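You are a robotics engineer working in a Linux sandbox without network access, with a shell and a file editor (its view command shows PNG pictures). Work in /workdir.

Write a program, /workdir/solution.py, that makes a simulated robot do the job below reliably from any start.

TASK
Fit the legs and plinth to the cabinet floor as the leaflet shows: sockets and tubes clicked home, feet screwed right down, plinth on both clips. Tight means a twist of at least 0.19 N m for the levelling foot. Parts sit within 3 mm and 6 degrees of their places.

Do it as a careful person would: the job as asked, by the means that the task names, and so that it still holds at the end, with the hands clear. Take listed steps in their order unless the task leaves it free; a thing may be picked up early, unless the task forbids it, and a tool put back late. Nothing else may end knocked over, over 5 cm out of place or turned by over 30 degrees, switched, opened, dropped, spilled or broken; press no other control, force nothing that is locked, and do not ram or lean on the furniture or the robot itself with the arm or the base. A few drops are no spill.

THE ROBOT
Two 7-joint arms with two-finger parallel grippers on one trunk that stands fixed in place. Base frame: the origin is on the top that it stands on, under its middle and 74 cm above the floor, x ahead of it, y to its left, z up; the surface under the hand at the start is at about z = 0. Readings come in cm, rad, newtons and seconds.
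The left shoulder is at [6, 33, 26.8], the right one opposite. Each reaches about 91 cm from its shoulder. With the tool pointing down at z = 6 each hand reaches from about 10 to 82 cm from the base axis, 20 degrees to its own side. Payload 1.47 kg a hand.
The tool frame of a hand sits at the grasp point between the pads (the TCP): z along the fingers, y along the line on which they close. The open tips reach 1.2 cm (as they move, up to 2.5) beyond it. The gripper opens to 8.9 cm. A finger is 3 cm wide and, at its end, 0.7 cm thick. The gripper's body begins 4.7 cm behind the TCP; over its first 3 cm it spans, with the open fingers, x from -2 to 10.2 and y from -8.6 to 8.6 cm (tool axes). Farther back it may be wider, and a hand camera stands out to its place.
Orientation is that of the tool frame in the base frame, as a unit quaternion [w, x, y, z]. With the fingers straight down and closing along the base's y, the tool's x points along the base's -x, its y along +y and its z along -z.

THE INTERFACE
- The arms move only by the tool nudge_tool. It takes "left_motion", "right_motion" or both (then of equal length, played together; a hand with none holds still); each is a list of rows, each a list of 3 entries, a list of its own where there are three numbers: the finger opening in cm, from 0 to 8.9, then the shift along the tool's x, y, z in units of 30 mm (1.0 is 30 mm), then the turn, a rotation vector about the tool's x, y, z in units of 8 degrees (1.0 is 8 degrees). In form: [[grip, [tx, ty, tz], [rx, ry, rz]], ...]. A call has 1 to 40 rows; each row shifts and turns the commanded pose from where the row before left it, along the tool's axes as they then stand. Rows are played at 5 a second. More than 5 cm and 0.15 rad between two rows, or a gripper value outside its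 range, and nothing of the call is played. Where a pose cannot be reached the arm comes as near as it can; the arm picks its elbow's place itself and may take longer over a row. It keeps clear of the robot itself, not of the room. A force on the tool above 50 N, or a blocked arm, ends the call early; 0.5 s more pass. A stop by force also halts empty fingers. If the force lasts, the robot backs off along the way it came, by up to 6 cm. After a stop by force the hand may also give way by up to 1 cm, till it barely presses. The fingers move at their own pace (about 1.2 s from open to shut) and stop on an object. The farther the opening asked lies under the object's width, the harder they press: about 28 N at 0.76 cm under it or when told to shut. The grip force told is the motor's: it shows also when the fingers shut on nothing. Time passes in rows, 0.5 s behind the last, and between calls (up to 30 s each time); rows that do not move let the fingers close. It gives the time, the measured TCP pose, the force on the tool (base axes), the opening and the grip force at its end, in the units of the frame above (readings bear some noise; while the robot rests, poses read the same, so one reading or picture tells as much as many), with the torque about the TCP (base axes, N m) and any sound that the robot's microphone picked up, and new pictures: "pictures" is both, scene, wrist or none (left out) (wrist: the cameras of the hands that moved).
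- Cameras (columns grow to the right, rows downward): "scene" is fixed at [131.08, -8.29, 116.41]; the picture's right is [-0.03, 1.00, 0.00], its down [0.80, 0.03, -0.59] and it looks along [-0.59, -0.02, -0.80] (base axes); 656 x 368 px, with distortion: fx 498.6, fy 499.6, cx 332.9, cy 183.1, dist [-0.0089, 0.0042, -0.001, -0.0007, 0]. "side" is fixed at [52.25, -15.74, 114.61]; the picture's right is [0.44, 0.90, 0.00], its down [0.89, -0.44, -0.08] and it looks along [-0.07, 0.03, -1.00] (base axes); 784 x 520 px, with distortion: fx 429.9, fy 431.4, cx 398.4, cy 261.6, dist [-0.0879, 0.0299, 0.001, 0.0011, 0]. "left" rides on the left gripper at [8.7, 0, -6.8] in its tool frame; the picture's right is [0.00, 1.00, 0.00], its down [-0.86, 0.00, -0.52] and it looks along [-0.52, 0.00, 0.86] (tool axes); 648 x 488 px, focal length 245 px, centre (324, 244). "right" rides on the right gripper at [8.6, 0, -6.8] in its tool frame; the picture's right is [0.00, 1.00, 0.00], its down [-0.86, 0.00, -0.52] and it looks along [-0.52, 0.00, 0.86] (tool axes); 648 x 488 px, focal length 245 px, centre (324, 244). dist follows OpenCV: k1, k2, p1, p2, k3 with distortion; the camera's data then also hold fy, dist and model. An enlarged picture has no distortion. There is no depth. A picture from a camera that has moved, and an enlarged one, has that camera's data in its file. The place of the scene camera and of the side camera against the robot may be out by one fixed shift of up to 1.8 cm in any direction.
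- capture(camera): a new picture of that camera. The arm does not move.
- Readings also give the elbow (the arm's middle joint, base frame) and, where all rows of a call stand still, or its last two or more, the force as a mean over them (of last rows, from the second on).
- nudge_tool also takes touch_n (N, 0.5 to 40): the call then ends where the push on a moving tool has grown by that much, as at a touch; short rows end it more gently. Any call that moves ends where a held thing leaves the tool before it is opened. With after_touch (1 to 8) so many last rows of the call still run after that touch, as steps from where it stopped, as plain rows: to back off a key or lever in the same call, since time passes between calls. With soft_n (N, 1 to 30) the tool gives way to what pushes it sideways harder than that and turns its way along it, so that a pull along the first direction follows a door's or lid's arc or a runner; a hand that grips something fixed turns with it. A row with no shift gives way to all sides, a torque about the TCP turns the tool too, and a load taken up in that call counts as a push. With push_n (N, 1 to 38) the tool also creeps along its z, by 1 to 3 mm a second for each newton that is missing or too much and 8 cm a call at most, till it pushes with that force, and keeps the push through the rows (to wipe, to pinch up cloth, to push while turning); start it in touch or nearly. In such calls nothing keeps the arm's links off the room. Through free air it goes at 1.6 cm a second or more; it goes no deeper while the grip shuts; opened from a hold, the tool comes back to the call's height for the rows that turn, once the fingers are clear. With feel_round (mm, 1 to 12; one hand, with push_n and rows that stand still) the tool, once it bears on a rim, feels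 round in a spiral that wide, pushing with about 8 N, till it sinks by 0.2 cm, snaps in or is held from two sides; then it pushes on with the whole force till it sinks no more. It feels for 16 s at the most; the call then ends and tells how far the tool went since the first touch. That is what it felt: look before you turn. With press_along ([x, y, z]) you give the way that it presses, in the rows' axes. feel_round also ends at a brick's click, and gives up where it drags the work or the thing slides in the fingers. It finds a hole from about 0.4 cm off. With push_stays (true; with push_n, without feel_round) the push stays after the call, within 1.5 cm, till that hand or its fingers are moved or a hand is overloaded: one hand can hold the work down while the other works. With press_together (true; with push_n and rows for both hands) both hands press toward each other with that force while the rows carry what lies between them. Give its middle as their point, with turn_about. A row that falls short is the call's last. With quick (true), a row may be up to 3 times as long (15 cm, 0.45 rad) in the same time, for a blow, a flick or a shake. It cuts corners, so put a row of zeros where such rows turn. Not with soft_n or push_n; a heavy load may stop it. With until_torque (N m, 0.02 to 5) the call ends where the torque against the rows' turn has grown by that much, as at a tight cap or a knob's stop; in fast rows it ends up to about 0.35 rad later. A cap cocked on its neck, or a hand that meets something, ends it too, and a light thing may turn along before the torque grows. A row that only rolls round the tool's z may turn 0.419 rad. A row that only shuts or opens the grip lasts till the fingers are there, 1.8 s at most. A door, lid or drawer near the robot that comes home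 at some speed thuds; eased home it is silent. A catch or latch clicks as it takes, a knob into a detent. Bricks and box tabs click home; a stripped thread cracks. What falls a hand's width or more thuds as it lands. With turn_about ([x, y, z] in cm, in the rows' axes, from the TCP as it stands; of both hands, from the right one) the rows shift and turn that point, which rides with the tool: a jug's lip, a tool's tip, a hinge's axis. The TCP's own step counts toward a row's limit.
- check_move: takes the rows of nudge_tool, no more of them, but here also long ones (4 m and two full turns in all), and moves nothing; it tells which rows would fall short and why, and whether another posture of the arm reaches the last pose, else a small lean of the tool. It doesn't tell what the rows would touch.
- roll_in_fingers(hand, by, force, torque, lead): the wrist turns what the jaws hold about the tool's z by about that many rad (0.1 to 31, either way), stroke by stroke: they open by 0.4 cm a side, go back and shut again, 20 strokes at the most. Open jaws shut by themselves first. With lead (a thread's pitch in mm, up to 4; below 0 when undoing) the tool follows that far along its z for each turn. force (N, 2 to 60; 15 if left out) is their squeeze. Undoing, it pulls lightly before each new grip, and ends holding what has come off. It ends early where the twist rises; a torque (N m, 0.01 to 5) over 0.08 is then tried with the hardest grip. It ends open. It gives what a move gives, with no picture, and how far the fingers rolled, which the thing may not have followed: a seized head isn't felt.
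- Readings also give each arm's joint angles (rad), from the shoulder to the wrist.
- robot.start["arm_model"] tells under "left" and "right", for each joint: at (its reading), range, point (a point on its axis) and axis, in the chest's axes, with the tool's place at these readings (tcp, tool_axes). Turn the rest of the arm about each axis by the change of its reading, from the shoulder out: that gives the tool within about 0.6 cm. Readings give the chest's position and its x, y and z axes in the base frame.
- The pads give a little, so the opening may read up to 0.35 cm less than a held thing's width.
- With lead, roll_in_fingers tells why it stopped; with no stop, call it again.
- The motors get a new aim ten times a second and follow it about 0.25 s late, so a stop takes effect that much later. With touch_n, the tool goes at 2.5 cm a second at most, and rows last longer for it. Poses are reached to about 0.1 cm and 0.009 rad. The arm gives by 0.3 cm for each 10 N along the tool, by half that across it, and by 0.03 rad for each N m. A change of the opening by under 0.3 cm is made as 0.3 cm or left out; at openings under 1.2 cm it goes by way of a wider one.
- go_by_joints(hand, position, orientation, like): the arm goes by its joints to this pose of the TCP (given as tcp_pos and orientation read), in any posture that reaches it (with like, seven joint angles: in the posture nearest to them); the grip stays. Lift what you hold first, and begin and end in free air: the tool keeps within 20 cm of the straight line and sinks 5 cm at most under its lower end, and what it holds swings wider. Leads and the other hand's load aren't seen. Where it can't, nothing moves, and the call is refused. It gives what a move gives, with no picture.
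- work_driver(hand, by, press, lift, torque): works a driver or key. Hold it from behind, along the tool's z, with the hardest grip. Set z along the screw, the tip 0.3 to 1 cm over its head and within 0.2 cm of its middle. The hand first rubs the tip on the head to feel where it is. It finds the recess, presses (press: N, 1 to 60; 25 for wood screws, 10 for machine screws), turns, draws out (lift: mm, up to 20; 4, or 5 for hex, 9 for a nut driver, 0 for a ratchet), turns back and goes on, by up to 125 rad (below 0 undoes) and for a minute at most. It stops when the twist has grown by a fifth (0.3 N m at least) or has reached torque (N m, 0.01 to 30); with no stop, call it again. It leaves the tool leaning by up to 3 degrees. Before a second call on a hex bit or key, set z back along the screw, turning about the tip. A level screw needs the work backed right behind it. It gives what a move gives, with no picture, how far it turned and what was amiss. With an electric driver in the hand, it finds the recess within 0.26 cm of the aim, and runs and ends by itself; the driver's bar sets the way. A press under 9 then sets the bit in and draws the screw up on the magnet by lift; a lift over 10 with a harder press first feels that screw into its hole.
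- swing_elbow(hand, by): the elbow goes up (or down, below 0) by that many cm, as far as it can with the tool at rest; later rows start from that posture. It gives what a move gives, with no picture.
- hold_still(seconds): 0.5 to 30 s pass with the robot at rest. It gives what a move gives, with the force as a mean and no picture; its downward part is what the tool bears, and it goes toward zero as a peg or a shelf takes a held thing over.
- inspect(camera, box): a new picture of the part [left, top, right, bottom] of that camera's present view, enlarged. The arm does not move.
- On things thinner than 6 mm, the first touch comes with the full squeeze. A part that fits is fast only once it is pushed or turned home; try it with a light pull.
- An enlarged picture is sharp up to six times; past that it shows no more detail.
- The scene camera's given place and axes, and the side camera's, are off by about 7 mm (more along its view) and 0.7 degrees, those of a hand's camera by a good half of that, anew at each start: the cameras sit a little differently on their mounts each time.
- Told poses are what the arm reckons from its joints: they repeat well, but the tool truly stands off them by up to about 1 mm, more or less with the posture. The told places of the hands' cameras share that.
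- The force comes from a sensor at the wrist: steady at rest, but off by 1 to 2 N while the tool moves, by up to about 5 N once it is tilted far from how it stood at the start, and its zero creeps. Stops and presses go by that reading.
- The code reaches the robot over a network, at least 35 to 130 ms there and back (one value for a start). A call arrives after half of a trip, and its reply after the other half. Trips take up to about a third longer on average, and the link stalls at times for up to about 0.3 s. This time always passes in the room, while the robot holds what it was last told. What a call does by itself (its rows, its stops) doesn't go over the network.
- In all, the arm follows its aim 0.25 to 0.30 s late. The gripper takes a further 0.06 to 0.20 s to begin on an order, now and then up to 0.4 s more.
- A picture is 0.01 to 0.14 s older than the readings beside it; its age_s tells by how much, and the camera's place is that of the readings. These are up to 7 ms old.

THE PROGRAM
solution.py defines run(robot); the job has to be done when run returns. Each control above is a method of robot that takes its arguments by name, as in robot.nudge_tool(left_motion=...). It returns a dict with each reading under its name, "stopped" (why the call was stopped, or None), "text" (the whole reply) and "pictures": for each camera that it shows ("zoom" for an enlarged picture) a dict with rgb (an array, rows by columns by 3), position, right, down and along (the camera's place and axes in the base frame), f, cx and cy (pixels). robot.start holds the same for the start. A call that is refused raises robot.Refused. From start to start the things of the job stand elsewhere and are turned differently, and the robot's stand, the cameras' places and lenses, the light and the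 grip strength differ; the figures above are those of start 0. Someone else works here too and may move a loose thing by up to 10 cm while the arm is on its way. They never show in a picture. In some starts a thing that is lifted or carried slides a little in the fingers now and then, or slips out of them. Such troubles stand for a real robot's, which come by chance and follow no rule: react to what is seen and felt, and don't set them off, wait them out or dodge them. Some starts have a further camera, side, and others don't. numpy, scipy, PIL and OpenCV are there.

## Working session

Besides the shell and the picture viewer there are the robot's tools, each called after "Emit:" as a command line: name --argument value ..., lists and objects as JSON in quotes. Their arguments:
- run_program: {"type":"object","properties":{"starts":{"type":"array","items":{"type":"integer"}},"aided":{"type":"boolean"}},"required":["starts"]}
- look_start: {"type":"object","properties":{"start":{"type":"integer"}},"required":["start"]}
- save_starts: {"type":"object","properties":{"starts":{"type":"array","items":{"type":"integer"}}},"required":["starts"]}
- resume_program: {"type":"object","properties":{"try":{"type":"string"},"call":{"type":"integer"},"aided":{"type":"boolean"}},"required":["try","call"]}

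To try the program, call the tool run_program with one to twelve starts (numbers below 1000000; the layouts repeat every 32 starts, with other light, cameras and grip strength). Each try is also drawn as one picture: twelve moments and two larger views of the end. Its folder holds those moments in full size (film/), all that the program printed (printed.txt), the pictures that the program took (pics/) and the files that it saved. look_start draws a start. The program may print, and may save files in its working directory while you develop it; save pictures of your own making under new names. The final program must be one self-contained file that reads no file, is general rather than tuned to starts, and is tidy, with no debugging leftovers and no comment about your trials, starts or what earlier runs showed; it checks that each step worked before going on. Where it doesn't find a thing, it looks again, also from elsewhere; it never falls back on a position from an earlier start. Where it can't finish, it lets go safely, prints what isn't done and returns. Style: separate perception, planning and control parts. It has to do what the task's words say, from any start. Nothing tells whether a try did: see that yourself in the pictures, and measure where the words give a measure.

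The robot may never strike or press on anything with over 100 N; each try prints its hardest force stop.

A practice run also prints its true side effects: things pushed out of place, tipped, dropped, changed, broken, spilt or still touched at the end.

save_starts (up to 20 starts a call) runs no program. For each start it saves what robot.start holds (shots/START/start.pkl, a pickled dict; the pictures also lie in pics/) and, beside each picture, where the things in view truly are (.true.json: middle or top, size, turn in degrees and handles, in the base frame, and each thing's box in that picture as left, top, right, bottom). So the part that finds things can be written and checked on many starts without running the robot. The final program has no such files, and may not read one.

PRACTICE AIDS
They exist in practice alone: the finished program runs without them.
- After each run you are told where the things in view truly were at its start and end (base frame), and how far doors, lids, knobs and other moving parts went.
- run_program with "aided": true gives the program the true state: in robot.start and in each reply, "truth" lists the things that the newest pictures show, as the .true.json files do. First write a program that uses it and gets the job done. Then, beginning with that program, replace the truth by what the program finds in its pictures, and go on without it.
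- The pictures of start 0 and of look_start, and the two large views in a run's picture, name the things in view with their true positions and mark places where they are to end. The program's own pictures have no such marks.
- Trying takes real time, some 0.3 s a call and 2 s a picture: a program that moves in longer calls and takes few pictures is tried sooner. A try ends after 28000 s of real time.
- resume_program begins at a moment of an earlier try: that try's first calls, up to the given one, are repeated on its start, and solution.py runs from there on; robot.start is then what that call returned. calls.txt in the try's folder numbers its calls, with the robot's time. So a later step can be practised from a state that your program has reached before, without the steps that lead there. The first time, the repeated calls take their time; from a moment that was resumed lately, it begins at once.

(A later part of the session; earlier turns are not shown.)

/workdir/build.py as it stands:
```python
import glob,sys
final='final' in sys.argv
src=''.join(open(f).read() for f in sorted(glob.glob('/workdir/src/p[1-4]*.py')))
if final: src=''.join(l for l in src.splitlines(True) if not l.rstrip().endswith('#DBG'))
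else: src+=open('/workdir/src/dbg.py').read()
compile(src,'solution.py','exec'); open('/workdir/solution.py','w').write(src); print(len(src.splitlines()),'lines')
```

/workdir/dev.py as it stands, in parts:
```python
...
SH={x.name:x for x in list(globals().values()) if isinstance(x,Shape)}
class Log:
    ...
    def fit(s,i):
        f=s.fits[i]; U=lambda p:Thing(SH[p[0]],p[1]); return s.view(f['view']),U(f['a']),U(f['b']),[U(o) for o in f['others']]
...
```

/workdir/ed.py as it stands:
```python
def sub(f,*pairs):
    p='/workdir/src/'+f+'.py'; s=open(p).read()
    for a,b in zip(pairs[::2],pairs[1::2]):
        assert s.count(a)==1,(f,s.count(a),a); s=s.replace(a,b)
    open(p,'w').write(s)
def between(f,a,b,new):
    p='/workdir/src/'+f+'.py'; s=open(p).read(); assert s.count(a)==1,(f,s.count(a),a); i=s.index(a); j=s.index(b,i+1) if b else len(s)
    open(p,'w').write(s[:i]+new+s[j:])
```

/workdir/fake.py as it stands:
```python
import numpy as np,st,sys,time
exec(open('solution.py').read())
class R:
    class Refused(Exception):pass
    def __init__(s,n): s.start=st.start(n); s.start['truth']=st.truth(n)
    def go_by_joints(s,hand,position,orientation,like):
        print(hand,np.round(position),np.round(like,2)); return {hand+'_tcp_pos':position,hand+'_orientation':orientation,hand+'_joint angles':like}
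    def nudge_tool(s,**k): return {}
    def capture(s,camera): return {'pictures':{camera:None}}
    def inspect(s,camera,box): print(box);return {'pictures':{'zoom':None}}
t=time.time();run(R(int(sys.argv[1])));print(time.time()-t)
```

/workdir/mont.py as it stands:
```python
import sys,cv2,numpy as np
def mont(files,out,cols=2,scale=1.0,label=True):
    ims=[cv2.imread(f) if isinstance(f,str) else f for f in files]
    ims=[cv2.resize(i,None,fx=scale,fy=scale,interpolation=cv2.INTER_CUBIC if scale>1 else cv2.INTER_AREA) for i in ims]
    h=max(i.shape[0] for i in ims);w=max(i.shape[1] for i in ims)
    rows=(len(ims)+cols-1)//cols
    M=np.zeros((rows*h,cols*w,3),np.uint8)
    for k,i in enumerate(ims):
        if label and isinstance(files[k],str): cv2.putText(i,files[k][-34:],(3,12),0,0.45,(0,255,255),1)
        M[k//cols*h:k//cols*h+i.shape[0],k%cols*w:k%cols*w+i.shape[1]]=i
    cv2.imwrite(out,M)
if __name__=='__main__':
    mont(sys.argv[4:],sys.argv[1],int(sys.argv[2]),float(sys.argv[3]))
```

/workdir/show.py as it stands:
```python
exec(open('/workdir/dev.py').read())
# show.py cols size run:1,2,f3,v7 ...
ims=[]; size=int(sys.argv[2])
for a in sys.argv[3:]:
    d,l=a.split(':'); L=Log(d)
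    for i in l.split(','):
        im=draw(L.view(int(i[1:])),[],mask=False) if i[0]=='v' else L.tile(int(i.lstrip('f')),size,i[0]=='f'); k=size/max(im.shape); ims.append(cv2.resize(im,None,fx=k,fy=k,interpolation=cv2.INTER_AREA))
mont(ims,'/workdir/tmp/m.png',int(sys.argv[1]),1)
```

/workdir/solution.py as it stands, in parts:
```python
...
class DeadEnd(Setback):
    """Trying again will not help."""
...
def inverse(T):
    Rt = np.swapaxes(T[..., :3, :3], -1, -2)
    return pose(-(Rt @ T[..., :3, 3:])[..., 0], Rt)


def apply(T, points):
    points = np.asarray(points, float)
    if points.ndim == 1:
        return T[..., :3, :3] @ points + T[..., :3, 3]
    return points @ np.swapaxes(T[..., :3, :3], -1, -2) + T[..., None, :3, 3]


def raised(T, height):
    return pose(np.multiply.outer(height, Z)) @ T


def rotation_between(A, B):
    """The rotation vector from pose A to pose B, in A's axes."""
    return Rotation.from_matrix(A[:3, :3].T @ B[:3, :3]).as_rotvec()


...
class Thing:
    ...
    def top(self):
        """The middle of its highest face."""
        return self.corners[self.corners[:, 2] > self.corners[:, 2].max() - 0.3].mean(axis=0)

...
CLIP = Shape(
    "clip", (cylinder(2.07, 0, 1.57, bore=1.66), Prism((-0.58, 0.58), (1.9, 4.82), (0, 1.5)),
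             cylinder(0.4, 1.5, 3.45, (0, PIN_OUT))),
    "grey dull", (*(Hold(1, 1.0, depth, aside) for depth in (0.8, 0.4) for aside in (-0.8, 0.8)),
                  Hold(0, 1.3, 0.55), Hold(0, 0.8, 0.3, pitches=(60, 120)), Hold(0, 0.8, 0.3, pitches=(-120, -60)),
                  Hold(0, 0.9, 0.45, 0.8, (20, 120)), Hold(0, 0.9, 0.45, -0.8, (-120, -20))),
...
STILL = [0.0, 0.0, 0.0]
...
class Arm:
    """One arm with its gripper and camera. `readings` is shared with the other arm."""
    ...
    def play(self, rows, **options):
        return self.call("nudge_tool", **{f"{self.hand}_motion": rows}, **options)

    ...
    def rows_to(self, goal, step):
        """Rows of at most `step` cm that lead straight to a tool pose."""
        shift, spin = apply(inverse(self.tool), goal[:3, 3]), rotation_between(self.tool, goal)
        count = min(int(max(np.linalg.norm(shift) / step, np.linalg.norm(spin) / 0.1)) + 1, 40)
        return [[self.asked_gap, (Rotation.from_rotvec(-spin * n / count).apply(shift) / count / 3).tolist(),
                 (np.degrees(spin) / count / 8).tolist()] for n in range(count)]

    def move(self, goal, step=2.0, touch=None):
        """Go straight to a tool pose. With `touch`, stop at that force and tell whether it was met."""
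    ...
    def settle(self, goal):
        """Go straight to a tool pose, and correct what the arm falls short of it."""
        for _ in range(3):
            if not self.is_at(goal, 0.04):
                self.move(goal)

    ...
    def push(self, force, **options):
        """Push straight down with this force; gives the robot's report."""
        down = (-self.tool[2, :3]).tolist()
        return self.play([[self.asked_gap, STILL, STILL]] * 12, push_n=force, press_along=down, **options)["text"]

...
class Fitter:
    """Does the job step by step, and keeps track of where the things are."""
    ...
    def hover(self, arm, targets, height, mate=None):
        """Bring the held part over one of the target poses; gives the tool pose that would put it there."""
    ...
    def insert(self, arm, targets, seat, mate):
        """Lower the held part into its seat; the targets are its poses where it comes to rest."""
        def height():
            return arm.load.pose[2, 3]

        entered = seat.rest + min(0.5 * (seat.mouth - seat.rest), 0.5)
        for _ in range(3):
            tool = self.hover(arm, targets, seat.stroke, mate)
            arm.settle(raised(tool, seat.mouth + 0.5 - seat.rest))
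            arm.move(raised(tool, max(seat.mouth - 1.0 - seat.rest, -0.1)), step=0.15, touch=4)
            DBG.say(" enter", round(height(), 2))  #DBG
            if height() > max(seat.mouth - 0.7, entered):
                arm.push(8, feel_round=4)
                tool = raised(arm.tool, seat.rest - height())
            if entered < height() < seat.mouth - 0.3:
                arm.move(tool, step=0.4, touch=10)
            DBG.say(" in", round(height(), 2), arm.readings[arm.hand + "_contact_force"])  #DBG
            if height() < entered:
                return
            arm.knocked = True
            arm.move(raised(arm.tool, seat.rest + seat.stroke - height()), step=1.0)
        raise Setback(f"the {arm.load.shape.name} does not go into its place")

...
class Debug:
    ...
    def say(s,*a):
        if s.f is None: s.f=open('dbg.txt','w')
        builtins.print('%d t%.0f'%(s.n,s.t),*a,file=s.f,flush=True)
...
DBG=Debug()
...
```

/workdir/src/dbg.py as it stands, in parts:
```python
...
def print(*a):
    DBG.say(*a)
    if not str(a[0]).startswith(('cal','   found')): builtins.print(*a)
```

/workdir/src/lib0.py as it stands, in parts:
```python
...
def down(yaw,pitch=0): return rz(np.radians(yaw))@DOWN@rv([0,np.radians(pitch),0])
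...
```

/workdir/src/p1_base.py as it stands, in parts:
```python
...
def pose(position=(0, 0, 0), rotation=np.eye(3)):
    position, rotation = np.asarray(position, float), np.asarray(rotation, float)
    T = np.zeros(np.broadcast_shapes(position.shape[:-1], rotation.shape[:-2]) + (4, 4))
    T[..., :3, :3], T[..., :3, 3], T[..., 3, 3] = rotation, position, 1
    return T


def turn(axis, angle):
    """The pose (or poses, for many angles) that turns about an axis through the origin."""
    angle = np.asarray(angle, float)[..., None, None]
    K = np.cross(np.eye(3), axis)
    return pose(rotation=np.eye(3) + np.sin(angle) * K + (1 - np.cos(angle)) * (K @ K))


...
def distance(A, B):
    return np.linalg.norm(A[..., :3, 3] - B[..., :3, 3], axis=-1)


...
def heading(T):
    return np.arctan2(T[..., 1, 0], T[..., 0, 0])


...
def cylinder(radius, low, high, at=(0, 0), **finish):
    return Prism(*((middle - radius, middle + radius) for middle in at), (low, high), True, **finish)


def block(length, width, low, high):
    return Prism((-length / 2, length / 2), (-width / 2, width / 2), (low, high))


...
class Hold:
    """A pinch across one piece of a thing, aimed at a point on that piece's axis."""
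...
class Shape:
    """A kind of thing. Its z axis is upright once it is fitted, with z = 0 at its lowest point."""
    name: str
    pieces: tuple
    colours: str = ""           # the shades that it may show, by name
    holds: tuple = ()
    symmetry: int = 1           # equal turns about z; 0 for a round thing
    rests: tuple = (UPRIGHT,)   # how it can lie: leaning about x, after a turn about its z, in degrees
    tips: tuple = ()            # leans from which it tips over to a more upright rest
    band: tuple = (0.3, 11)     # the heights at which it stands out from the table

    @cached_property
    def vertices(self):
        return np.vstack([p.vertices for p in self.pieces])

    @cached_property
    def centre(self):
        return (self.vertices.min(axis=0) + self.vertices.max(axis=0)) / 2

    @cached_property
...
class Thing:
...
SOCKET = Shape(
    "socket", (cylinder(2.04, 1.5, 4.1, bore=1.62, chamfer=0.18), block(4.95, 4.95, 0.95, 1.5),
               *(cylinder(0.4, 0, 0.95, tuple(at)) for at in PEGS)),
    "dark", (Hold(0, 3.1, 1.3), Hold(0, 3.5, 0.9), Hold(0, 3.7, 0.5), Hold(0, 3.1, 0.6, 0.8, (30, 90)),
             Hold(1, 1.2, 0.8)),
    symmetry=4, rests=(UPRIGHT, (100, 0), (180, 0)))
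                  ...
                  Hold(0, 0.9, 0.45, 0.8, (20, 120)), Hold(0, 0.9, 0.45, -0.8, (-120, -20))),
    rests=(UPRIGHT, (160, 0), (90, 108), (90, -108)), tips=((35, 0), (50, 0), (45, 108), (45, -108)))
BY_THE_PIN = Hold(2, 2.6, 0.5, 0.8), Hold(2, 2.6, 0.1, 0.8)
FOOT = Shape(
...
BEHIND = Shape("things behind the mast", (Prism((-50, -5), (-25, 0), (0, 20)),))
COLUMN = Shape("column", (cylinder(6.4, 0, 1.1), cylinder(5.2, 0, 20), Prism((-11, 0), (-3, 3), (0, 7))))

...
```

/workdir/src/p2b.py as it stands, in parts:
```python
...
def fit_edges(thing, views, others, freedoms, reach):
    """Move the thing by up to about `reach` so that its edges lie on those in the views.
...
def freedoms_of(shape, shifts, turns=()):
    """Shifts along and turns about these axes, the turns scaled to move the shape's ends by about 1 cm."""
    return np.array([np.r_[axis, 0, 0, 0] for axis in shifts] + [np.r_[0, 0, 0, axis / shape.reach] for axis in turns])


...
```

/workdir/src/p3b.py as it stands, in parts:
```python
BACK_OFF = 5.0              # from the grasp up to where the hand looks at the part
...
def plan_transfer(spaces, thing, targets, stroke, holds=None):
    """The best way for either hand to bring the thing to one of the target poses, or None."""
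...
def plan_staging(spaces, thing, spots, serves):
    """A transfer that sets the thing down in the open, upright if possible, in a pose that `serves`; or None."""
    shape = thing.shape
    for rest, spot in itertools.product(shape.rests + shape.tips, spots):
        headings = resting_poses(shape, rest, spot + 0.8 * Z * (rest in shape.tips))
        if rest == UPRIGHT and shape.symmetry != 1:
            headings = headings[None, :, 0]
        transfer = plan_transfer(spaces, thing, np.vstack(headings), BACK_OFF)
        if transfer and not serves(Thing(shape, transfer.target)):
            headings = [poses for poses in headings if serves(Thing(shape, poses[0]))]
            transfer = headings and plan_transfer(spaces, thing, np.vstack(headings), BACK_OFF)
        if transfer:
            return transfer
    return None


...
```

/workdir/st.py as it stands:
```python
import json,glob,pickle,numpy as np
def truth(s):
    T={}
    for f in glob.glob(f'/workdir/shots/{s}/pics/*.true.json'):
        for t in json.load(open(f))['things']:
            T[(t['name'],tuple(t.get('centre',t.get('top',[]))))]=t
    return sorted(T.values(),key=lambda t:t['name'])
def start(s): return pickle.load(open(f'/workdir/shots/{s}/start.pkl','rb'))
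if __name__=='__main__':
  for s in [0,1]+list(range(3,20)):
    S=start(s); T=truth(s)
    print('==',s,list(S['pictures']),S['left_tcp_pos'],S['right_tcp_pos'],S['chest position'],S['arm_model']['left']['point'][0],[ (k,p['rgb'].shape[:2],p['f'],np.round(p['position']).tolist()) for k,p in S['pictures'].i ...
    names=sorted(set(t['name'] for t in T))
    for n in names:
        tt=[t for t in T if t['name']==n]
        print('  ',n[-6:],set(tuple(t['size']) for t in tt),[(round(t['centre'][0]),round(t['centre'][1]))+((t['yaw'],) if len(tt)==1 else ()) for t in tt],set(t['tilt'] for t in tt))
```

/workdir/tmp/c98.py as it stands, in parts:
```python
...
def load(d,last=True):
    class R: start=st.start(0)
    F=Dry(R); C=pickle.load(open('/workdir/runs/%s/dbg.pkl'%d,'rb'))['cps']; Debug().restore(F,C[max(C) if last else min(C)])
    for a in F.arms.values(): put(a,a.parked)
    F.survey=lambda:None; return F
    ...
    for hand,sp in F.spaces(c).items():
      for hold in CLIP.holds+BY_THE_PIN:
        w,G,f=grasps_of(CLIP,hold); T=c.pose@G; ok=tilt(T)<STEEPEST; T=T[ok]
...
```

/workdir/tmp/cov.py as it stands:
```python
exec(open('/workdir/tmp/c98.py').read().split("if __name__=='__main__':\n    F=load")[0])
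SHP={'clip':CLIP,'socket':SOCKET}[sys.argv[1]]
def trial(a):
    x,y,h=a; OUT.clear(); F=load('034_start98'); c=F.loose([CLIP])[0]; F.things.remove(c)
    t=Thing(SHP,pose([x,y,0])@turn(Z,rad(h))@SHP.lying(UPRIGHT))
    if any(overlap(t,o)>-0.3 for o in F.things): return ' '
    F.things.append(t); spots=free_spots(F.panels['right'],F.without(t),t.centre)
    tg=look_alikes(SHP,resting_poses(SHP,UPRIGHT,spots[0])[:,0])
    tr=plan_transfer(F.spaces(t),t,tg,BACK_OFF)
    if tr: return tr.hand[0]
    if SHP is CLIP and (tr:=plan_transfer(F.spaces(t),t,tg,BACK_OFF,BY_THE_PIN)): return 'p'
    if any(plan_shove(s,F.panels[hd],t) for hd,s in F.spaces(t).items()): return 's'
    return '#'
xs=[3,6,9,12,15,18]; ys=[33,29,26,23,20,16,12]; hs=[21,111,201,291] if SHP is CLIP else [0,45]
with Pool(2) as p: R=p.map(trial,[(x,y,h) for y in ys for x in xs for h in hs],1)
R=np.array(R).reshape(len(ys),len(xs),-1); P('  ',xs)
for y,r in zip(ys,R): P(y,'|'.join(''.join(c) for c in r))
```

```bash
cd /workdir && python3 - <<'EOF'
from ed import *
sub('p1_base','''    band: tuple = (0.3, 11)     # the heights at which it stands out from the table
''','''    band: tuple = (0.3, 11)     # the heights at which it stands out from the table
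    makeshifts: tuple = ()      # holds that serve only to get it out of a corner
''',
'''tips=((35, 0), (50, 0), (45, 108), (45, -108)))
''','''tips=((35, 0), (50, 0), (45, 108), (45, -108)),
    makeshifts=tuple(Hold(2, 2.6, 0.7, aside, (-70, 70)) for aside in (-0.9, 0, 0.9)))
''')
sub('p3b','''    shape = thing.shape
    for rest, spot in itertools.product(shape.rests + shape.tips, spots):
''','''    shape, choices = thing.shape, filter(None, (thing.shape.holds, thing.shape.makeshifts))
    for holds, rest, spot in itertools.product(choices, shape.rests + shape.tips, spots):
''','''        transfer = plan_transfer(spaces, thing, np.vstack(headings), BACK_OFF)
''','''        transfer = plan_transfer(spaces, thing, np.vstack(headings), BACK_OFF, holds)
''','''headings and plan_transfer(spaces, thing, np.vstack(headings), BACK_OFF)''','''headings and plan_transfer(spaces, thing, np.vstack(headings), BACK_OFF, holds)''')
EOF
sed -i 's/BACK_OFF,BY_THE_PIN/BACK_OFF,CLIP.makeshifts/' tmp/cov.py; sed -i 's/CLIP.holds+BY_THE_PIN/CLIP.makeshifts/' tmp/c98.py; python3 tmp/c98.py | tail -6; python3 tmp/cov.py clip;  python3 tmp/cov.py socket
```

```text
right 2 0.7 -0.9 300 [ 0.32  1.5   2.77 37.02 23.54] tilt 45.0 take 0.32 5
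right 2 0.7 0 145 [-2.86  1.5  -3.38 38.92 26.  ] tilt 15.0 take -4.27 0
right 2 0.7 0.9 294 [ 0.32  1.5  -0.22 35.11 22.15] tilt 60.0 take -2.7 0
left 2 0.7 -0.9 86 [ 0.32  1.5  13.2   1.65 10.29] tilt 45.0 take 0.32 8
left Hold(piece=2, height=2.6, depth=0.7, aside=0, pitches=(-70, 70)) none
left 2 0.7 0.9 14 [ 0.32  1.29 20.15  0.07  4.49] tilt 37.0 take 0.07 0
   [3, 6, 9, 12, 15, 18]
33     |    |    |    |p   |llll
29     |    |    |    |llll|llll
26     |    |    | p p|rlrr|rlrr
23 llpl| p l|lplp|llll|lrll|rrrr
20 llll|llll|llll|lrll|lrrr|rrlr
16 llll|lrll|lrlr|lrll|rrrr|rrlr
12 prlr|rrll|lrlr|lllr|lrlr|rlll
   [3, 6, 9, 12, 15, 18]
33   |  |  |  |  |ll
29   |  |  |  |rr|ll
26   |  |  | r|ll|ll
23 ll|l |ll|rr|rr|rr
20 ll|ll|ll|rr|rr|rr
16 ll|ll|ll|rr|rr|rr
12 rr|ll|ll|ll|rr|rl
```

```bash
cd /workdir && sed -i 's/cylinder(5.2, 0, 20), Prism/cylinder(5.2, 0, 18.5), Prism/' src/p1_base.py && cat > tmp/mate.py <<'EOF'
exec(open('/workdir/dev.py').read())
R={}
for d in sorted(glob.glob('runs/03[014]_*/dbg.pkl')+glob.glob('runs/02[6-9]_*/dbg.pkl')):
    d=d.split('/')[1]; D=pickle.load(open('runs/%s/dbg.pkl'%d,'rb')); fits=D['fits']; prev=None
    for i,f in enumerate(fits):
        if f['tag']=='mate' and f['a'][0]=='tube' and fits[i-2]['tag']=='pre' and D['views'][f['view']]['truth']:
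            h=fits[i-1]; tr=D['views'][f['view']]['truth']; U=lambda p:Thing(SH[p[0]],p[1]); a,b,c=U(f['a']),U(f['b']),U(h['b'])
            near=lambda t,n:min([np.array(x['centre'])-t.centre for x in tr if n in x['name'] and 'centre' in x],key=np.linalg.norm,default=np.full(3,9))
            Rz=turn(Z,heading(f['tool']))[:3,:3]; ec=near(c,c.shape.name)
            if np.abs(ec[:2]).max()>.4 or np.abs(near(a,'tube')).max()>.5: continue
            kind=c.shape.name+(' tab' if D['views'][f['view']]['gap']<2 else '')+' '+D['views'][f['view']]['hand']
            R.setdefault(kind,[]).append(np.r_[f['share'],(near(a,'tube')@Rz)[:2],(near(b,'tube')@Rz)[:2],(ec@Rz)[:2]])
for k,r in R.items():
    r=np.array(r); print(k,len(r),'share',r[:,0].mean().round(2))
    for n,e in (('tube-nominal',r[:,1:3]),('tube-fit',r[:,3:5]),('held',r[:,5:7]),('rel nominal',r[:,1:3]-r[:,5:7]),('rel fit',r[:,3:5]-r[:,5:7])): print('   ',n,e.mean(0),e.std(0),'max',np.linalg.norm(e,axis=1).max().round(2))
EOF
python3 tmp/mate.py; python3 show.py 3 450 034_start107:f40 031_start68:f40 032_start26:f41
```

```text
Traceback (most recent call last):
  File "/workdir/tmp/mate.py", line 9, in <module>
    Rz=turn(Z,heading(f['tool']))[:3,:3]; ec=near(c,c.shape.name)
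                      ~^^^^^^^^
KeyError: 'tool'
```

View /workdir/tmp/m.png

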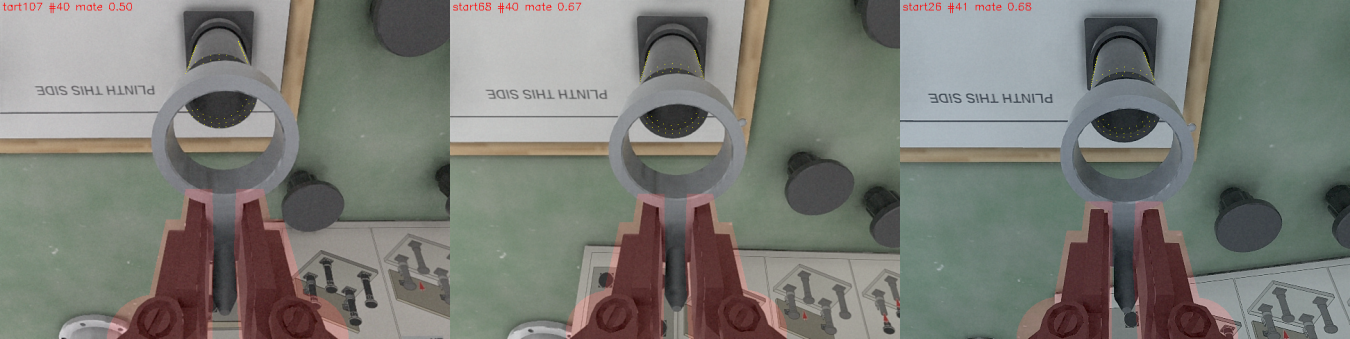

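```bash
cd /workdir && sed -i "s/heading(f\['tool'\])/heading(D['views'][f['view']]['tool'])/" tmp/mate.py && python3 tmp/mate.py
```

```text
clip tab right 33 share 0.51
    tube-nominal [0.01 0.02] [0.08 0.07] max 0.23
    tube-fit [-0.06  0.  ] [0.11 0.08] max 0.28
    held [0.03 0.02] [0.08 0.04] max 0.24
    rel nominal [-0.02  0.  ] [0.13 0.06] max 0.35
    rel fit [-0.09 -0.02] [0.12 0.07] max 0.29
clip tab left 7 share 0.61
    tube-nominal [-0.03  0.03] [0.07 0.1 ] max 0.21
    tube-fit [-0.13  0.01] [0.12 0.05] max 0.3
    held [-0.02  0.05] [0.06 0.11] max 0.32
    rel nominal [-0.01 -0.02] [0.11 0.13] max 0.29
    rel fit [-0.11 -0.04] [0.17 0.09] max 0.35
foot right 105 share 0.76
    tube-nominal [-0.03 -0.  ] [0.08 0.09] max 0.28
    tube-fit [-0.02 -0.  ] [0.06 0.05] max 0.27
    held [-0.06  0.01] [0.08 0.05] max 0.28
    rel nominal [ 0.03 -0.01] [0.11 0.09] max 0.38
    rel fit [ 0.04 -0.01] [0.1  0.06] max 0.31
clip left 12 share 0.81
    tube-nominal [0.04 0.02] [0.13 0.07] max 0.36
    tube-fit [0.03 0.01] [0.07 0.08] max 0.27
    held [0.01 0.04] [0.09 0.06] max 0.19
    rel nominal [ 0.03 -0.01] [0.18 0.08] max 0.38
    rel fit [ 0.02 -0.03] [0.11 0.08] max 0.25
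foot left 3 share 0.81
    tube-nominal [ 0.02 -0.02] [0.1  0.03] max 0.13
    tube-fit [-0.   -0.04] [0.05 0.  ] max 0.08
    held [-0.07 -0.02] [0.06 0.01] max 0.16
    rel nominal [0.09 0.  ] [0.04 0.03] max 0.15
    rel fit [ 0.07 -0.03] [0.07 0.01] max 0.13
clip right 8 share 0.82
    tube-nominal [-0.04  0.04] [0.09 0.06] max 0.19
    tube-fit [-0.02  0.03] [0.06 0.03] max 0.12
    held [-0.03  0.04] [0.11 0.06] max 0.24
    rel nominal [-0.    0.01] [0.13 0.06] max 0.25
    rel fit [ 0.01 -0.01] [0.08 0.06] max 0.17
```

```bash
cd /workdir && cat > tmp/mate2.py <<'EOF'
exec(open('/workdir/dev.py').read())
from multiprocessing import Pool
SHP={'post':Shape('post',(block(4.95,4.95,1.85,2.4),cylinder(2.04,2.4,5.0),cylinder(1.555,4.9,12.8)),symmetry=0),
 'post2':Shape('post',(block(4.95,4.95,1.85,2.4),cylinder(2.04,2.4,5.0),cylinder(1.555,4.9,12.8,bore=1.21,chamfer=.155)),symmetry=0)}
def one(d):
    d=d.split('/')[1]; L=Log(d); D=L.d; fits=D['fits']; out=[]
    for i,f in enumerate(fits):
        if f['tag']=='mate' and f['a'][0]=='tube' and fits[i-2]['tag']=='pre' and D['views'][f['view']]['truth']:
            h=fits[i-1]; e=D['views'][f['view']]; tr=e['truth']; U=lambda p:Thing(SH[p[0]],p[1]); c=U(h['b'])
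            v,a,b,O=L.fit(i)
            near=lambda p,n:min([np.array(x['centre'])-p for x in tr if n in x['name'] and 'centre' in x],key=np.linalg.norm,default=np.full(3,9))
            Rz=turn(Z,heading(e['tool']))[:3,:3]; ec=near(c.centre,c.shape.name)
            if np.abs(ec[:2]).max()>.4 or np.abs(near(a.centre,'tube')).max()>.5: continue
            kind=c.shape.name+(' tab' if e['gap']<2 else ''); O=[o for o in O if not(o.shape is SOCKET and distance(o.pose,a.pose)<3)]
            res={'nom':(1,a.centre),'old':(f['share'],b.centre)}
            for k,s in SHP.items():
                T=a.pose.copy(); T[2,3]=0; t=Thing(s,T); u,sh=fit_edges(t,[v],O,freedoms_of(s,(X,Y)),0.25); res[k]=(sh,a.centre+u.centre-t.centre)
                u,sh=fit_edges(t,[v],O,freedoms_of(s,(X,Y)),0.4); res[k+'.4']=(sh,a.centre+u.centre-t.centre)
            for k,(sh,p) in res.items(): out.append(((kind,k),np.r_[sh,((near(p,'tube')-ec)@Rz)[:2]]))
    return out
R={}
with Pool(2) as p:
    for o in p.map(one,sorted(glob.glob('runs/03[014]_*/dbg.pkl')+glob.glob('runs/02[6-9]_*/dbg.pkl')),1):
        for k,r in o: R.setdefault(k,[]).append(r)
for k,r in R.items():
    r=np.array(r); e=r[:,1:]; print(k,len(r),'share',np.percentile(r[:,0],[0,10,50]),e.mean(0),e.std(0),np.percentile(np.linalg.norm(e,axis=1),[50,90,100]))
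EOF
time python3 tmp/mate2.py
```

```text
('clip tab', 'nom') 40 share [1. 1. 1.] [-0.02 -0.  ] [0.12 0.08] [0.12 0.22 0.35]
('clip tab', 'old') 40 share [0.   0.   0.62] [-0.1  -0.02] [0.13 0.08] [0.15 0.28 0.35]
('clip tab', 'post') 40 share [0.49 0.6  0.66] [-0.05 -0.02] [0.12 0.08] [0.09 0.28 0.39]
('clip tab', 'post.4') 40 share [0.55 0.58 0.67] [-0.05 -0.02] [0.12 0.08] [0.1  0.28 0.39]
('clip tab', 'post2') 40 share [0.49 0.58 0.65] [-0.05 -0.02] [0.12 0.08] [0.09 0.28 0.39]
('clip tab', 'post2.4') 40 share [0.53 0.59 0.66] [-0.05 -0.03] [0.12 0.08] [0.09 0.28 0.39]
('foot', 'nom') 108 share [1. 1. 1.] [ 0.03 -0.01] [0.11 0.09] [0.13 0.22 0.38]
('foot', 'old') 108 share [0.56 0.69 0.75] [ 0.04 -0.01] [0.1  0.06] [0.11 0.17 0.31]
('foot', 'post') 108 share [0.55 0.62 0.66] [ 0.03 -0.01] [0.09 0.06] [0.09 0.16 0.23]
('foot', 'post.4') 108 share [0.56 0.61 0.66] [ 0.03 -0.01] [0.09 0.06] [0.1  0.16 0.23]
('foot', 'post2') 108 share [0.57 0.64 0.7 ] [ 0.05 -0.01] [0.09 0.06] [0.1  0.17 0.24]
('foot', 'post2.4') 108 share [0.57 0.63 0.69] [ 0.05 -0.01] [0.09 0.06] [0.1  0.17 0.24]
('clip', 'nom') 20 share [1. 1. 1.] [ 0.02 -0.01] [0.16 0.08] [0.14 0.25 0.38]
('clip', 'old') 20 share [0.69 0.73 0.82] [ 0.02 -0.02] [0.1  0.07] [0.09 0.17 0.25]
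('clip', 'post') 20 share [0.57 0.62 0.66] [-0.03 -0.03] [0.13 0.07] [0.1  0.23 0.35]
('clip', 'post.4') 20 share [0.54 0.62 0.67] [-0.03 -0.02] [0.13 0.07] [0.11 0.23 0.34]
('clip', 'post2') 20 share [0.63 0.66 0.71] [ 0.02 -0.02] [0.1  0.07] [0.11 0.17 0.25]
('clip', 'post2.4') 20 share [0.61 0.66 0.7 ] [ 0.02 -0.02] [0.1  0.07] [0.11 0.17 0.25]
real	0m10.853s
user	0m20.486s
sys	0m0.523s
```

```bash
cd /workdir && python3 build.py && echo "034_start107 315" > tmp/resume.txt && cat >> solution.py <<'EOF'

def _insert(self, arm, targets, seat, mate):
    h=lambda: round(arm.load.pose[2,3],2); F=lambda: np.round(arm.readings[arm.hand+'_contact_force']@arm.tool[:3,:3],1).tolist()
    tool=self.hover(arm,targets,seat.stroke,mate); arm.settle(raised(tool,seat.mouth+.5-seat.rest))
    arm.move(raised(tool,seat.mouth-1-seat.rest),step=.15,touch=4); DBG.say('EXP enter',h(),F())
    if h()>12.1: arm.push(8,feel_round=4); DBG.say('EXP felt',h(),F())
    arm.play([[arm.asked_gap,STILL,STILL]]*6,soft_n=1); DBG.say('EXP relaxed',apply(inverse(tool),arm.tool[:3,3]).round(2),np.degrees(rotation_between(tool,arm.tool)).round(1),F())
    tool[:2,3]=arm.tool[:2,3]; top=raised(tool,11.3-seat.rest)
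    def rep(tag,r): DBG.say('EXP',tag,h(),apply(inverse(tool),arm.tool[:3,3])[:2].round(2),np.degrees(rotation_between(tool,arm.tool)).round(1),F(),(r['stopped'] or '')[:50])
    for method in ('soft','push','stiff'):
        for off in ((.3,0),(-.3,0),(0,.3),(0,-.3)):
            o=pose([*off,0]); r=arm.play(arm.rows_to(top@o,.3)); rep('%s %s start'%(method,off),r)
            try:
                if method=='push': r=arm.play([[arm.asked_gap,STILL,STILL]]*25,push_n=6,soft_n=2)
                else: r=arm.play(arm.rows_to(tool@o,.4),touch_n=10,**({'soft_n':2} if method=='soft' else {}))
            except Refusal: break
            rep('    down',r)
            r=arm.play(arm.rows_to(raised(arm.tool,11.3-h()),.2),touch_n=3.5,**({'soft_n':2} if method!='stiff' else {})); rep('    up',r)
            if r['stopped']:
                r=arm.play(arm.rows_to(raised(tool,h()-seat.rest),.2)); rep('    recentre',r)
                r=arm.play(arm.rows_to(top,.2),touch_n=3.5); rep('    up',r)
    raise DeadEnd('done')
Fitter.insert=_insert
EOF
```

```text
2240 lines
```

Emit:
resume_program --try "runs/034_start107" --call 315 --aided true

```text
start 107: the program ran to its end; ended at 643 s after 66 calls; force stops 0; side effects: none; picture: runs/035_start107/film.png
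truly, at the start (base frame, cm): plinth clip middle [40.5, 26.8, 1.9], turned 25.0 degrees; plinth clip middle [23.6, 34.0, 1.9], turned 169.0 degrees; plinth board middle [76.3, -33.2, 7.5], turned 45.0 degrees; leg socket middle [35.7, 12.5, 2.1], turned -154.0 degrees; leg tube middle [72.5, -5.3, 1.5], turned 115.0 degrees; levelling foot middle [58.1, -41.0, 2.5], turned -155.0 degrees; leg socket middle [24.1, 22.0, 2.1], turned -138.0 degrees; leg tube middle [74.5, -12.5, 1.5], turned -175.0 degrees; levelling foot middle [64.6, -30.4, 2.5], turned -124.0 degrees; leg socket middle [23.1, 5.0, 2.1], turned -121.0 degrees; leg tube middle [64.6, -15.8, 1.5], turned -120.0 degrees; levelling foot middle [61.1, -22.5, 2.5], turned 144.0 degrees; leg socket middle [21.6, 14.4, 2.1], turned 146.0 degrees; leg tube middle [73.9, -22.5, 1.5], turned 165.0 degrees; levelling foot middle [46.9, -30.8, 2.5], turned 139.0 degrees; cabinet floor panel middle [47.5, -4.1, 0.9], turned 135.0 degrees
truly, at the end (base frame, cm): plinth clip middle [49.4, -16.5, 6.9], turned 142.0 degrees; plinth clip middle [23.6, 34.0, 1.9], turned 169.0 degrees; plinth board middle [76.3, -33.2, 7.5], turned 45.0 degrees; leg socket middle [60.9, -4.9, 3.0], turned 135.0 degrees; leg tube middle [36.1, -1.3, 7.6], turned 81.0 degrees; levelling foot middle [58.1, -41.0, 2.5], turned -155.0 degrees; leg socket middle [36.1, -1.3, 3.0], turned 135.0 degrees; leg tube middle [60.9, -4.9, 7.6], turned -161.0 degrees; levelling foot middle [64.6, -30.4, 2.5], turned -124.0 degrees; leg socket middle [46.7, 9.3, 3.0], turned -135.0 degrees; leg tube middle [46.7, 9.3, 7.6], turned -179.0 degrees; levelling foot middle [61.2, -22.4, 2.5], turned 145.0 degrees; leg socket middle [50.2, -15.5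, 3.0], turned 135.0 degrees; leg tube middle [50.2, -15.5, 7.6], turned -165.0 degrees; levelling foot middle [46.9, -30.8, 2.5], turned 139.0 degrees; cabinet leaflet middle [42.2, -47.6, 13.3], turned 135.0 degrees
Giving up: done.
Not done: clip 1, clip 2, foot 1, foot 2, foot 3, foot 4, plinth 1
```

```bash
cd /workdir && grep -E "EXP|mate|held|>" runs/035_start107/dbg.txt | sed 's/^[0-9]* //; s/EXP //; s/  */ /g' | cut -c1-130
```

```text
t554 held #1 0.81 [0. 0. 0.] [0. 0. 0.] true[-0.12 -0.07 0.09] tilt 0
t554 mate #2 0.62 [ 0.02 -0.09 0. ] [0. 0. 0.] true[ 0.03 -0.05 0. ] tilt 0
t560 enter 11.72 [-0.4, 0.7, -0.5]
t562 relaxed [-0.01 0.02 -6.43] [0. 0. 0.3] [-0.3, 0.8, -0.5]
t563 soft (0.3, 0) start 11.34 [ 0.2 -0.01] [ 0. -0.1 -0.2] [-2.6, 1.8, -1.7] 
t564 down 11.33 [0.23 0.01] [ 0.1 -0.1 -0.2] [-1.6, 1.0, -1.1] stopped in row 3 (right hand): the force on the to
t565 up 11.33 [0.23 0.02] [ 0.1 -0.1 -0.2] [-1.4, 0.7, -0.8] 
t566 soft (-0.3, 0) start 11.33 [0.03 0. ] [ 0.1 0.1 -0.3] [8.2, 1.7, 3.5] 
t567 down 11.34 [0.02 0.01] [ 0.2 0.6 -0.3] [-0.1, 0.4, -0.5] stopped in row 4 (right hand): the force on the to
t568 up 11.34 [0.02 0.01] [ 0.2 0.6 -0.3] [-0.1, 0.2, -0.8] 
t569 soft (0, 0.3) start 11.28 [-0. 0.21] [-0. 0.1 -0.2] [-0.6, -1.8, -1.1] 
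t570 down 10.14 [0.04 0.2 ] [ 0.1 0. -0.3] [-0.5, -0.6, -1.1] stopped in row 5 (right hand): the force on the to
t572 up 11.28 [0.04 0.2 ] [ 0.1 0. -0.3] [0.1, 0.6, -0.1] 
t573 soft (0, -0.3) start 11.3 [-0.01 -0.12] [-0.1 0.1 0.3] [0.0, 5.4, 0.6] 
t574 down 11.27 [ 0.01 -0.08] [-0.4 0.1 0.3] [-0.8, 0.9, -0.3] stopped in row 3 (right hand): the force on the to
t575 up 11.27 [ 0.02 -0.08] [-0.4 0.1 0.2] [-0.8, 0.7, -0.1] 
t576 push (0.3, 0) start 11.34 [ 0.16 -0.04] [ 0.2 -0.2 0.1] [-3.7, 0.4, -1.7] 
t581 down 11.32 [ 0.11 -0.04] [0.2 0.2 0.1] [-2.2, 0.5, -5.4] 
t582 up 11.32 [ 0.11 -0.04] [0.2 0.3 0.1] [-2.1, 0.5, -5.4] 
t583 push (-0.3, 0) start 11.29 [ 0.03 -0.01] [-0.1 0.3 -0.2] [6.4, 1.7, -1.9] 
t589 down 9.16 [-0.13 -0.03] [-1.8 1.9 0.4] [0.2, 0.7, -0.7] 
t592 up 11.24 [-0.09 0.06] [-1.8 2. 0.4] [-0.2, 0.6, -0.3] 
t592 push (0, 0.3) start 11.26 [0.04 0.21] [-0.1 -0. -0.3] [1.5, -1.3, 0.6] 
t598 down 8.95 [0.04 0.18] [-0.1 -0. -0.2] [1.6, -1.1, -2.4] 
t599 up 8.95 [0.04 0.16] [-0.1 -0. -0. ] [0.9, 0.2, -0.9] stopped in row 3 (right hand): the force on the to
t600 recentre 8.9 [0.03 0.01] [-0.1 -0.1 -0. ] [-0.2, 0.6, -0.6] 
t603 up 11.34 [ 0. -0.01] [-0.3 0. -0. ] [-0.4, 0.6, -0.3] 
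t604 push (0, -0.3) start 11.35 [-0.04 -0.09] [-0.1 0.2 0.2] [1.1, 3.9, 0.2] 
t609 down 11.28 [-0.05 -0.05] [-0.4 0.6 -0. ] [-2.4, 0.7, -7.2] 
t610 up 11.28 [-0.07 -0.07] [-0.2 0.5 0.1] [-0.5, 1.7, -5.1] 
t611 stiff (0.3, 0) start 10.99 [ 0.1 -0.03] [ 0.4 -0.1 0.3] [-4.7, 0.9, -3.7] 
t613 down 10.37 [ 0.16 -0.02] [ 0.4 -0.2 0.1] [-3.0, 1.5, -2.0] stopped in row 5 (right hand): the force on the to
t614 up 10.37 [ 0.14 -0.06] [ 0.4 -0.2 0.1] [-3.5, 2.1, -1.4] stopped in row 3 (right hand): the force on the to
t614 recentre 10.36 [ 0.11 -0.03] [ 0.1 -0.2 -0.3] [-2.0, 1.7, -0.7] 
t616 up 11.15 [ 0.1 -0.01] [-0. 0. -0.4] [-1.8, 0.7, -3.0] stopped in row 5 (right hand): the force on the to
t617 stiff (-0.3, 0) start 11.19 [-0.06 -0.06] [-0.1 0.3 -0. ] [7.2, 0.8, 2.3] 
t618 down 11.07 [-0.04 -0.02] [-0.5 0.4 -0. ] [3.6, 1.3, 1.0] stopped in row 4 (right hand): the force on the to
t620 up 11.19 [-0.04 -0.04] [-0.3 0.2 0.1] [3.7, 1.5, 0.5] stopped in row 2 (right hand): the force on the to
t620 recentre 11.2 [-0.05 -0.02] [ 0.1 0. -0. ] [5.2, 0.9, 1.0] 
t621 up 11.2 [-0.04 -0.01] [ 0.1 0. -0. ] [5.4, 0.6, 1.3] 
t622 stiff (0, 0.3) start 11.24 [-0.11 0.13] [ 0.3 -0.2 -0.4] [2.0, -3.2, 0.5] 
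t625 down 8.14 [0.02 0.23] [ 0.5 -0. -0. ] [0.0, -2.3, -1.6] stopped in row 11 (right hand): the force on the t
t626 up 8.15 [0.01 0.23] [ 0.2 -0.2 -0. ] [0.7, -2.4, -1.3] stopped in row 2 (right hand): the force on the to
t627 recentre 8.16 [-0.01 0.17] [0. 0. 0.2] [2.3, -1.3, -0.5] 
t628 up 8.24 [-0.03 0.17] [-0.1 -0. 0.3] [2.3, -0.8, -0.7] stopped in row 2 (right hand): the force on the to
t631 stiff (0, -0.3) start 11.07 [-0.11 -0.04] [-0.3 -0.1 0.6] [4.1, 3.7, 4.2] 
t634 down 7.39 [-0.01 -0.06] [-0.4 0.4 0.1] [0.4, 0.6, -0.9] stopped in row 13 (right hand): the force on the t
t638 up 11.33 [-0.01 -0.07] [-0.4 0.3 0.1] [-0.3, 0.6, 0.5] 
```

```bash
cd /workdir && python3 - <<'EOF'
from ed import *
sub('p4b','''        def height():
            return arm.load.pose[2, 3]

        entered =''','''        def height():
            return arm.load.pose[2, 3]

        def binds():
            """A clip that binds on its tube would lift the panel if pulled; once let go, it slides down."""
            depth = seat.mouth - height()
            return depth > 1.3 or depth > 0.3 and arm.move(raised(arm.tool, depth), step=0.15, touch=3.5)

        entered =''','''            if height() < entered:
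                return
''','''            if height() < entered or arm.load.shape is CLIP and binds():
                return
''')
EOF
python3 build.py && cat >> solution.py <<'EOF'

_move=Arm.move
def move(s,goal,step=2.0,touch=None):
    if touch==10 and s.load and s.load.shape is CLIP:
        o=pose([-.3,.2,0]); _move(s,s.tool@o); goal=goal@o
    return _move(s,goal,step,touch)
Arm.move=move
def stop(*a): raise DeadEnd('done')
Fitter.screw_down=stop
EOF
```

```text
2245 lines
```

Emit:
resume_program --try "runs/034_start107" --call 315 --aided true

```text
start 107: the program ran to its end; ended at 707 s after 109 calls; force stops 0; side effects: none; picture: runs/036_start107/film.png
truly, at the start (base frame, cm): plinth clip middle [40.5, 26.8, 1.9], turned 25.0 degrees; plinth clip middle [23.6, 34.0, 1.9], turned 169.0 degrees; plinth board middle [76.3, -33.2, 7.5], turned 45.0 degrees; leg socket middle [35.7, 12.5, 2.1], turned -154.0 degrees; leg tube middle [72.5, -5.3, 1.5], turned 115.0 degrees; levelling foot middle [58.1, -41.0, 2.5], turned -155.0 degrees; leg socket middle [24.1, 22.0, 2.1], turned -138.0 degrees; leg tube middle [74.5, -12.5, 1.5], turned -175.0 degrees; levelling foot middle [64.6, -30.4, 2.5], turned -124.0 degrees; leg socket middle [23.1, 5.0, 2.1], turned -121.0 degrees; leg tube middle [64.6, -15.8, 1.5], turned -120.0 degrees; levelling foot middle [61.1, -22.5, 2.5], turned 144.0 degrees; leg socket middle [21.6, 14.4, 2.1], turned 146.0 degrees; leg tube middle [73.9, -22.5, 1.5], turned 165.0 degrees; levelling foot middle [46.9, -30.8, 2.5], turned 139.0 degrees; cabinet floor panel middle [47.5, -4.1, 0.9], turned 135.0 degrees
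truly, at the end (base frame, cm): plinth clip middle [49.4, -16.4, 6.9], turned 137.0 degrees; plinth clip middle [35.2, -2.3, 6.9], turned 136.0 degrees; plinth board middle [76.3, -33.2, 7.5], turned 45.0 degrees; leg socket middle [60.9, -4.8, 3.0], turned 135.0 degrees; leg tube middle [36.1, -1.3, 7.6], turned 81.0 degrees; levelling foot middle [58.1, -41.0, 2.5], turned -155.0 degrees; leg socket middle [36.1, -1.3, 3.0], turned 135.0 degrees; leg tube middle [60.9, -4.8, 7.6], turned -161.0 degrees; levelling foot middle [46.7, 9.3, 14.8], turned -123.0 degrees; leg socket middle [46.7, 9.3, 3.0], turned -135.0 degrees; leg tube middle [46.7, 9.3, 7.6], turned -179.0 degrees; levelling foot middle [61.2, -22.4, 2.5], turned 145.0 degrees; leg socket middle [50.3, -15.5, 3.0], turned 135.0 degrees; leg tube middle [50.3, -15.5, 7.6], turned -165.0 degrees; levelling foot middle [46.9, -30.8, 2.5], turned 139.0 degrees; cabinet leaflet middle [42.2, -47.6, 13.3], turned 135.0 degrees
Giving up: done.
Not done: foot 1, foot 2, foot 3, foot 4, plinth 1
```

```bash
cd /workdir && grep -v "found steady" runs/036_start107/dbg.txt | sed 's/^[0-9]* //; s/, pitches.*)),//; s/  */ /g' | cut -c1-130 | head -40; python3 build.py; echo "034_start98 327" > tmp/resume.txt
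```

```text
t0 CHECKPOINT clip
t0 take clip [40.5 26.8 1.7] right (Hold(piece=1, height=1.0, depth=0.8, aside=-0.8 '0.80 0.50') [0. 0.]
t542 pre #0 0.81 [-0.02 0.04 0. ] [ 0. 0. -0.6] true[-0.02 -0. 0.17] tilt 0
t554 held #1 0.79 [0. 0. 0.] [0. 0. 0.] true[-0.03 -0.05 0.26] tilt 0
t554 mate #2 0.58 [ 0.22 -0.05 0. ] [0. 0. 0.] true[-0.14 -0.16 0. ] tilt 0
t560 enter 11.83
t562 in 11.77 [0.7, 1.1, -0.1]
t576 meas #3 0.73 [-0.13 0.04 0. ] [0. 0. 3.5] true[-0.01 0.02 0.18] tilt 0
t576 take clip [ 49.4 -16.5 6.7] right (Hold(piece=2, height=2.6, depth=0.5, aside=0.8 '1.00 1.50') [0. 0.]
t581 pre #6 0.70 [ 0.08 -0.01 0. ] [ 0. 0. -0.4] true[-0.09 0.03 0.18] tilt 0
t600 meas #7 0.76 [-0.05 0.01 0. ] [0. 0. 1.8] true[ 0.02 -0.05 0.18] tilt 0
t600 CHECKPOINT clip
t600 take clip [23.6 34.1 1.7] left (Hold(piece=0, height=1.3, depth=0.55, aside=0.0 '1.00 0.27') [15. 15.]
t608 pre #10 0.87 [-0.04 -0.04 0. ] [ 0. 0. -0.4] true[ 0.04 -0.07 0.17] tilt 0
t619 held #11 0.55 [0. 0. 0.] [0. 0. 0.] true[ 0.12 -0.08 0.13] tilt 1
t619 mate #12 0.84 [-0.11 0.06 0.03] [0. 0. 0.] true[-0.03 0.07 0. ] tilt 0
t625 enter 11.8
t627 in 11.61 [1.0, 2.7, 0.9]
t643 meas #13 0.69 [-0.21 0.12 0. ] [0. 0. 7.7] true[-0. -0.02 0.18] tilt 0
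t643 take clip [35.3 -2.5 6.7] left (Hold(piece=2, height=2.6, depth=0.5, aside=0.8 '1.00 1.50') [0. 0.]
t653 pre #16 0.79 [ 0.03 -0.04 0. ] [0. 0. 0.3] true[-0.03 0.02 0.18] tilt 0
t677 meas #17 0.67 [-0.01 0.01 0. ] [0. 0. 0.4] true[-0. -0.01 0.18] tilt 0
t677 CHECKPOINT foot
t677 take foot [ 64.6 -30.4 2.4] right (Hold(piece=0, height=4.6, depth=1.2, aside=0.0 '1.00 1.50') [0. 0.]
t685 pre #20 0.83 [-0.03 0.04 0. ] [0. 0. 0.] true[ 0.01 -0.02 0.05] tilt 0
t696 held #21 0.65 [0. 0. 0.] [0. 0. 0.] true[-0.04 -0.05 -0.05] tilt 1
t696 mate #22 0.73 [-0.02 -0.07 -0. ] [0. 0. 0.] true[-0.01 0. 0. ] tilt 0
t703 enter 12.41
t703 in 12.41 [0.9, -0.5, 1.4]
t705 Giving up: done.
t705 Not done: foot 1, foot 2, foot 3, foot 4, plinth 1
t705 END 180 MB
2245 lines
```

Emit:
resume_program --try "runs/034_start98" --call 327 --aided true

```text
start 98: the program ran to its end; ended at 1069 s after 287 calls; force stops 0; side effects: none; picture: runs/037_start98/film.png
truly, at the start (base frame, cm): plinth clip middle [34.1, 13.2, 1.9], turned 66.0 degrees; plinth clip middle [9.7, 23.3, 1.9], turned 111.0 degrees; plinth board middle [72.8, -36.7, 7.5], turned 45.0 degrees; leg socket middle [24.8, 5.6, 2.1], turned -82.0 degrees; leg tube middle [70.2, -11.1, 1.5], turned 40.0 degrees; levelling foot middle [58.9, -24.9, 2.5], turned -61.0 degrees; leg socket middle [26.4, 18.1, 2.1], turned 157.0 degrees; leg tube middle [77.3, -20.2, 1.5], turned 44.0 degrees; levelling foot middle [63.2, -32.4, 2.5], turned -128.0 degrees; leg socket middle [16.6, -16.7, 2.1], turned 172.0 degrees; leg tube middle [64.6, -18.3, 5.2], turned 137.0 degrees; levelling foot middle [53.6, -40.0, 2.5], turned 102.0 degrees; leg socket middle [10.0, -1.6, 2.1], turned -52.0 degrees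; leg tube middle [71.1, -26.5, 5.2], turned 137.0 degrees; levelling foot middle [76.8, -46.9, 2.5], turned 167.0 degrees; cabinet leaflet middle [42.2, -55.1, 13.3], turned 129.0 degrees
truly, at the end (base frame, cm): plinth clip middle [45.7, -20.0, 6.9], turned 138.0 degrees; plinth clip middle [31.7, -5.8, 6.9], turned 137.0 degrees; plinth board middle [36.1, -15.7, 8.9], turned 135.0 degrees; leg socket middle [46.7, -19.0, 3.0], turned -135.0 degrees; leg tube middle [46.7, -19.0, 7.6], turned 169.0 degrees; levelling foot middle [57.4, -8.4, 13.9], turned -55.0 degrees; leg socket middle [57.4, -8.4, 3.0], turned 135.0 degrees; leg tube middle [57.4, -8.4, 7.6], turned -156.0 degrees; levelling foot middle [43.4, 5.8, 13.9], turned -116.0 degrees; leg socket middle [43.4, 5.8, 3.0], turned -135.0 degrees; leg tube middle [32.7, -4.7, 7.6], turned 148.0 degrees; levelling foot middle [32.7, -4.7, 13.9], turned 115.0 degrees; leg socket middle [32.7, -4.7, 3.0], turned -135.0 degrees; leg tube middle [43.4, 5.8, 7.6], turned 152.0 degrees; levelling foot middle [46.7, -19.0, 13.9], turned -90.0 degrees; cabinet leaflet middle [42.2, -55.1, 13.3], turned 129.0 degrees
```

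```bash
cd /workdir && grep -v "found steady" runs/037_start98/dbg.txt | sed 's/^[0-9]* //; s/, pitches.*)),//; s/  */ /g' | cut -c1-150 | sed '/CHECKPOINT foot/q' | head -40
```

```text
t0 CHECKPOINT clip
t0 take clip [ 9.7 23.3 1.7] left (Hold(piece=2, height=2.6, depth=0.7, aside=-0.9 '0.97 1.50') [38. 38.]
t526 pre #0 0.73 [0.06 0.04 0. ] [ 0. 0. -1.1] true[-0.04 -0.04 0.18] tilt 0
t537 held #1 0.91 [0. 0. 0.] [0. 0. 0.] true[-0.04 -0.13 0.13] tilt 0
t544 take clip [19.2 12.9 1.7] left (Hold(piece=1, height=1.0, depth=0.4, aside=-0.8 '1.00 0.75') [0. 0.]
t548 pre #2 0.70 [0.23 0.15 0. ] [-0. -0. 0.3] true[ 0.03 -0.13 0.19] tilt 0
t557 held #3 0.78 [0. 0. 0.] [0. 0. 0.] true[ 0.11 -0.03 0.17] tilt 0
t557 mate #4 0.67 [0.16 0.03 0. ] [0. 0. 0.] true[-0.15 -0.22 0. ] tilt 0
t562 enter 12.87
t572 > nudge_tool it sank and bears again, or is held from two sides the left tool went since the first touch: [-0.34, -0.1, -7.82]
t572 in 5.04 [-1.4, 0.6, 1.0]
t585 meas #5 0.63 [-0.06 0.05 0. ] [ 0. 0. -2.2] true[-0.06 0.03 0.18] tilt 0
t585 CHECKPOINT foot
```

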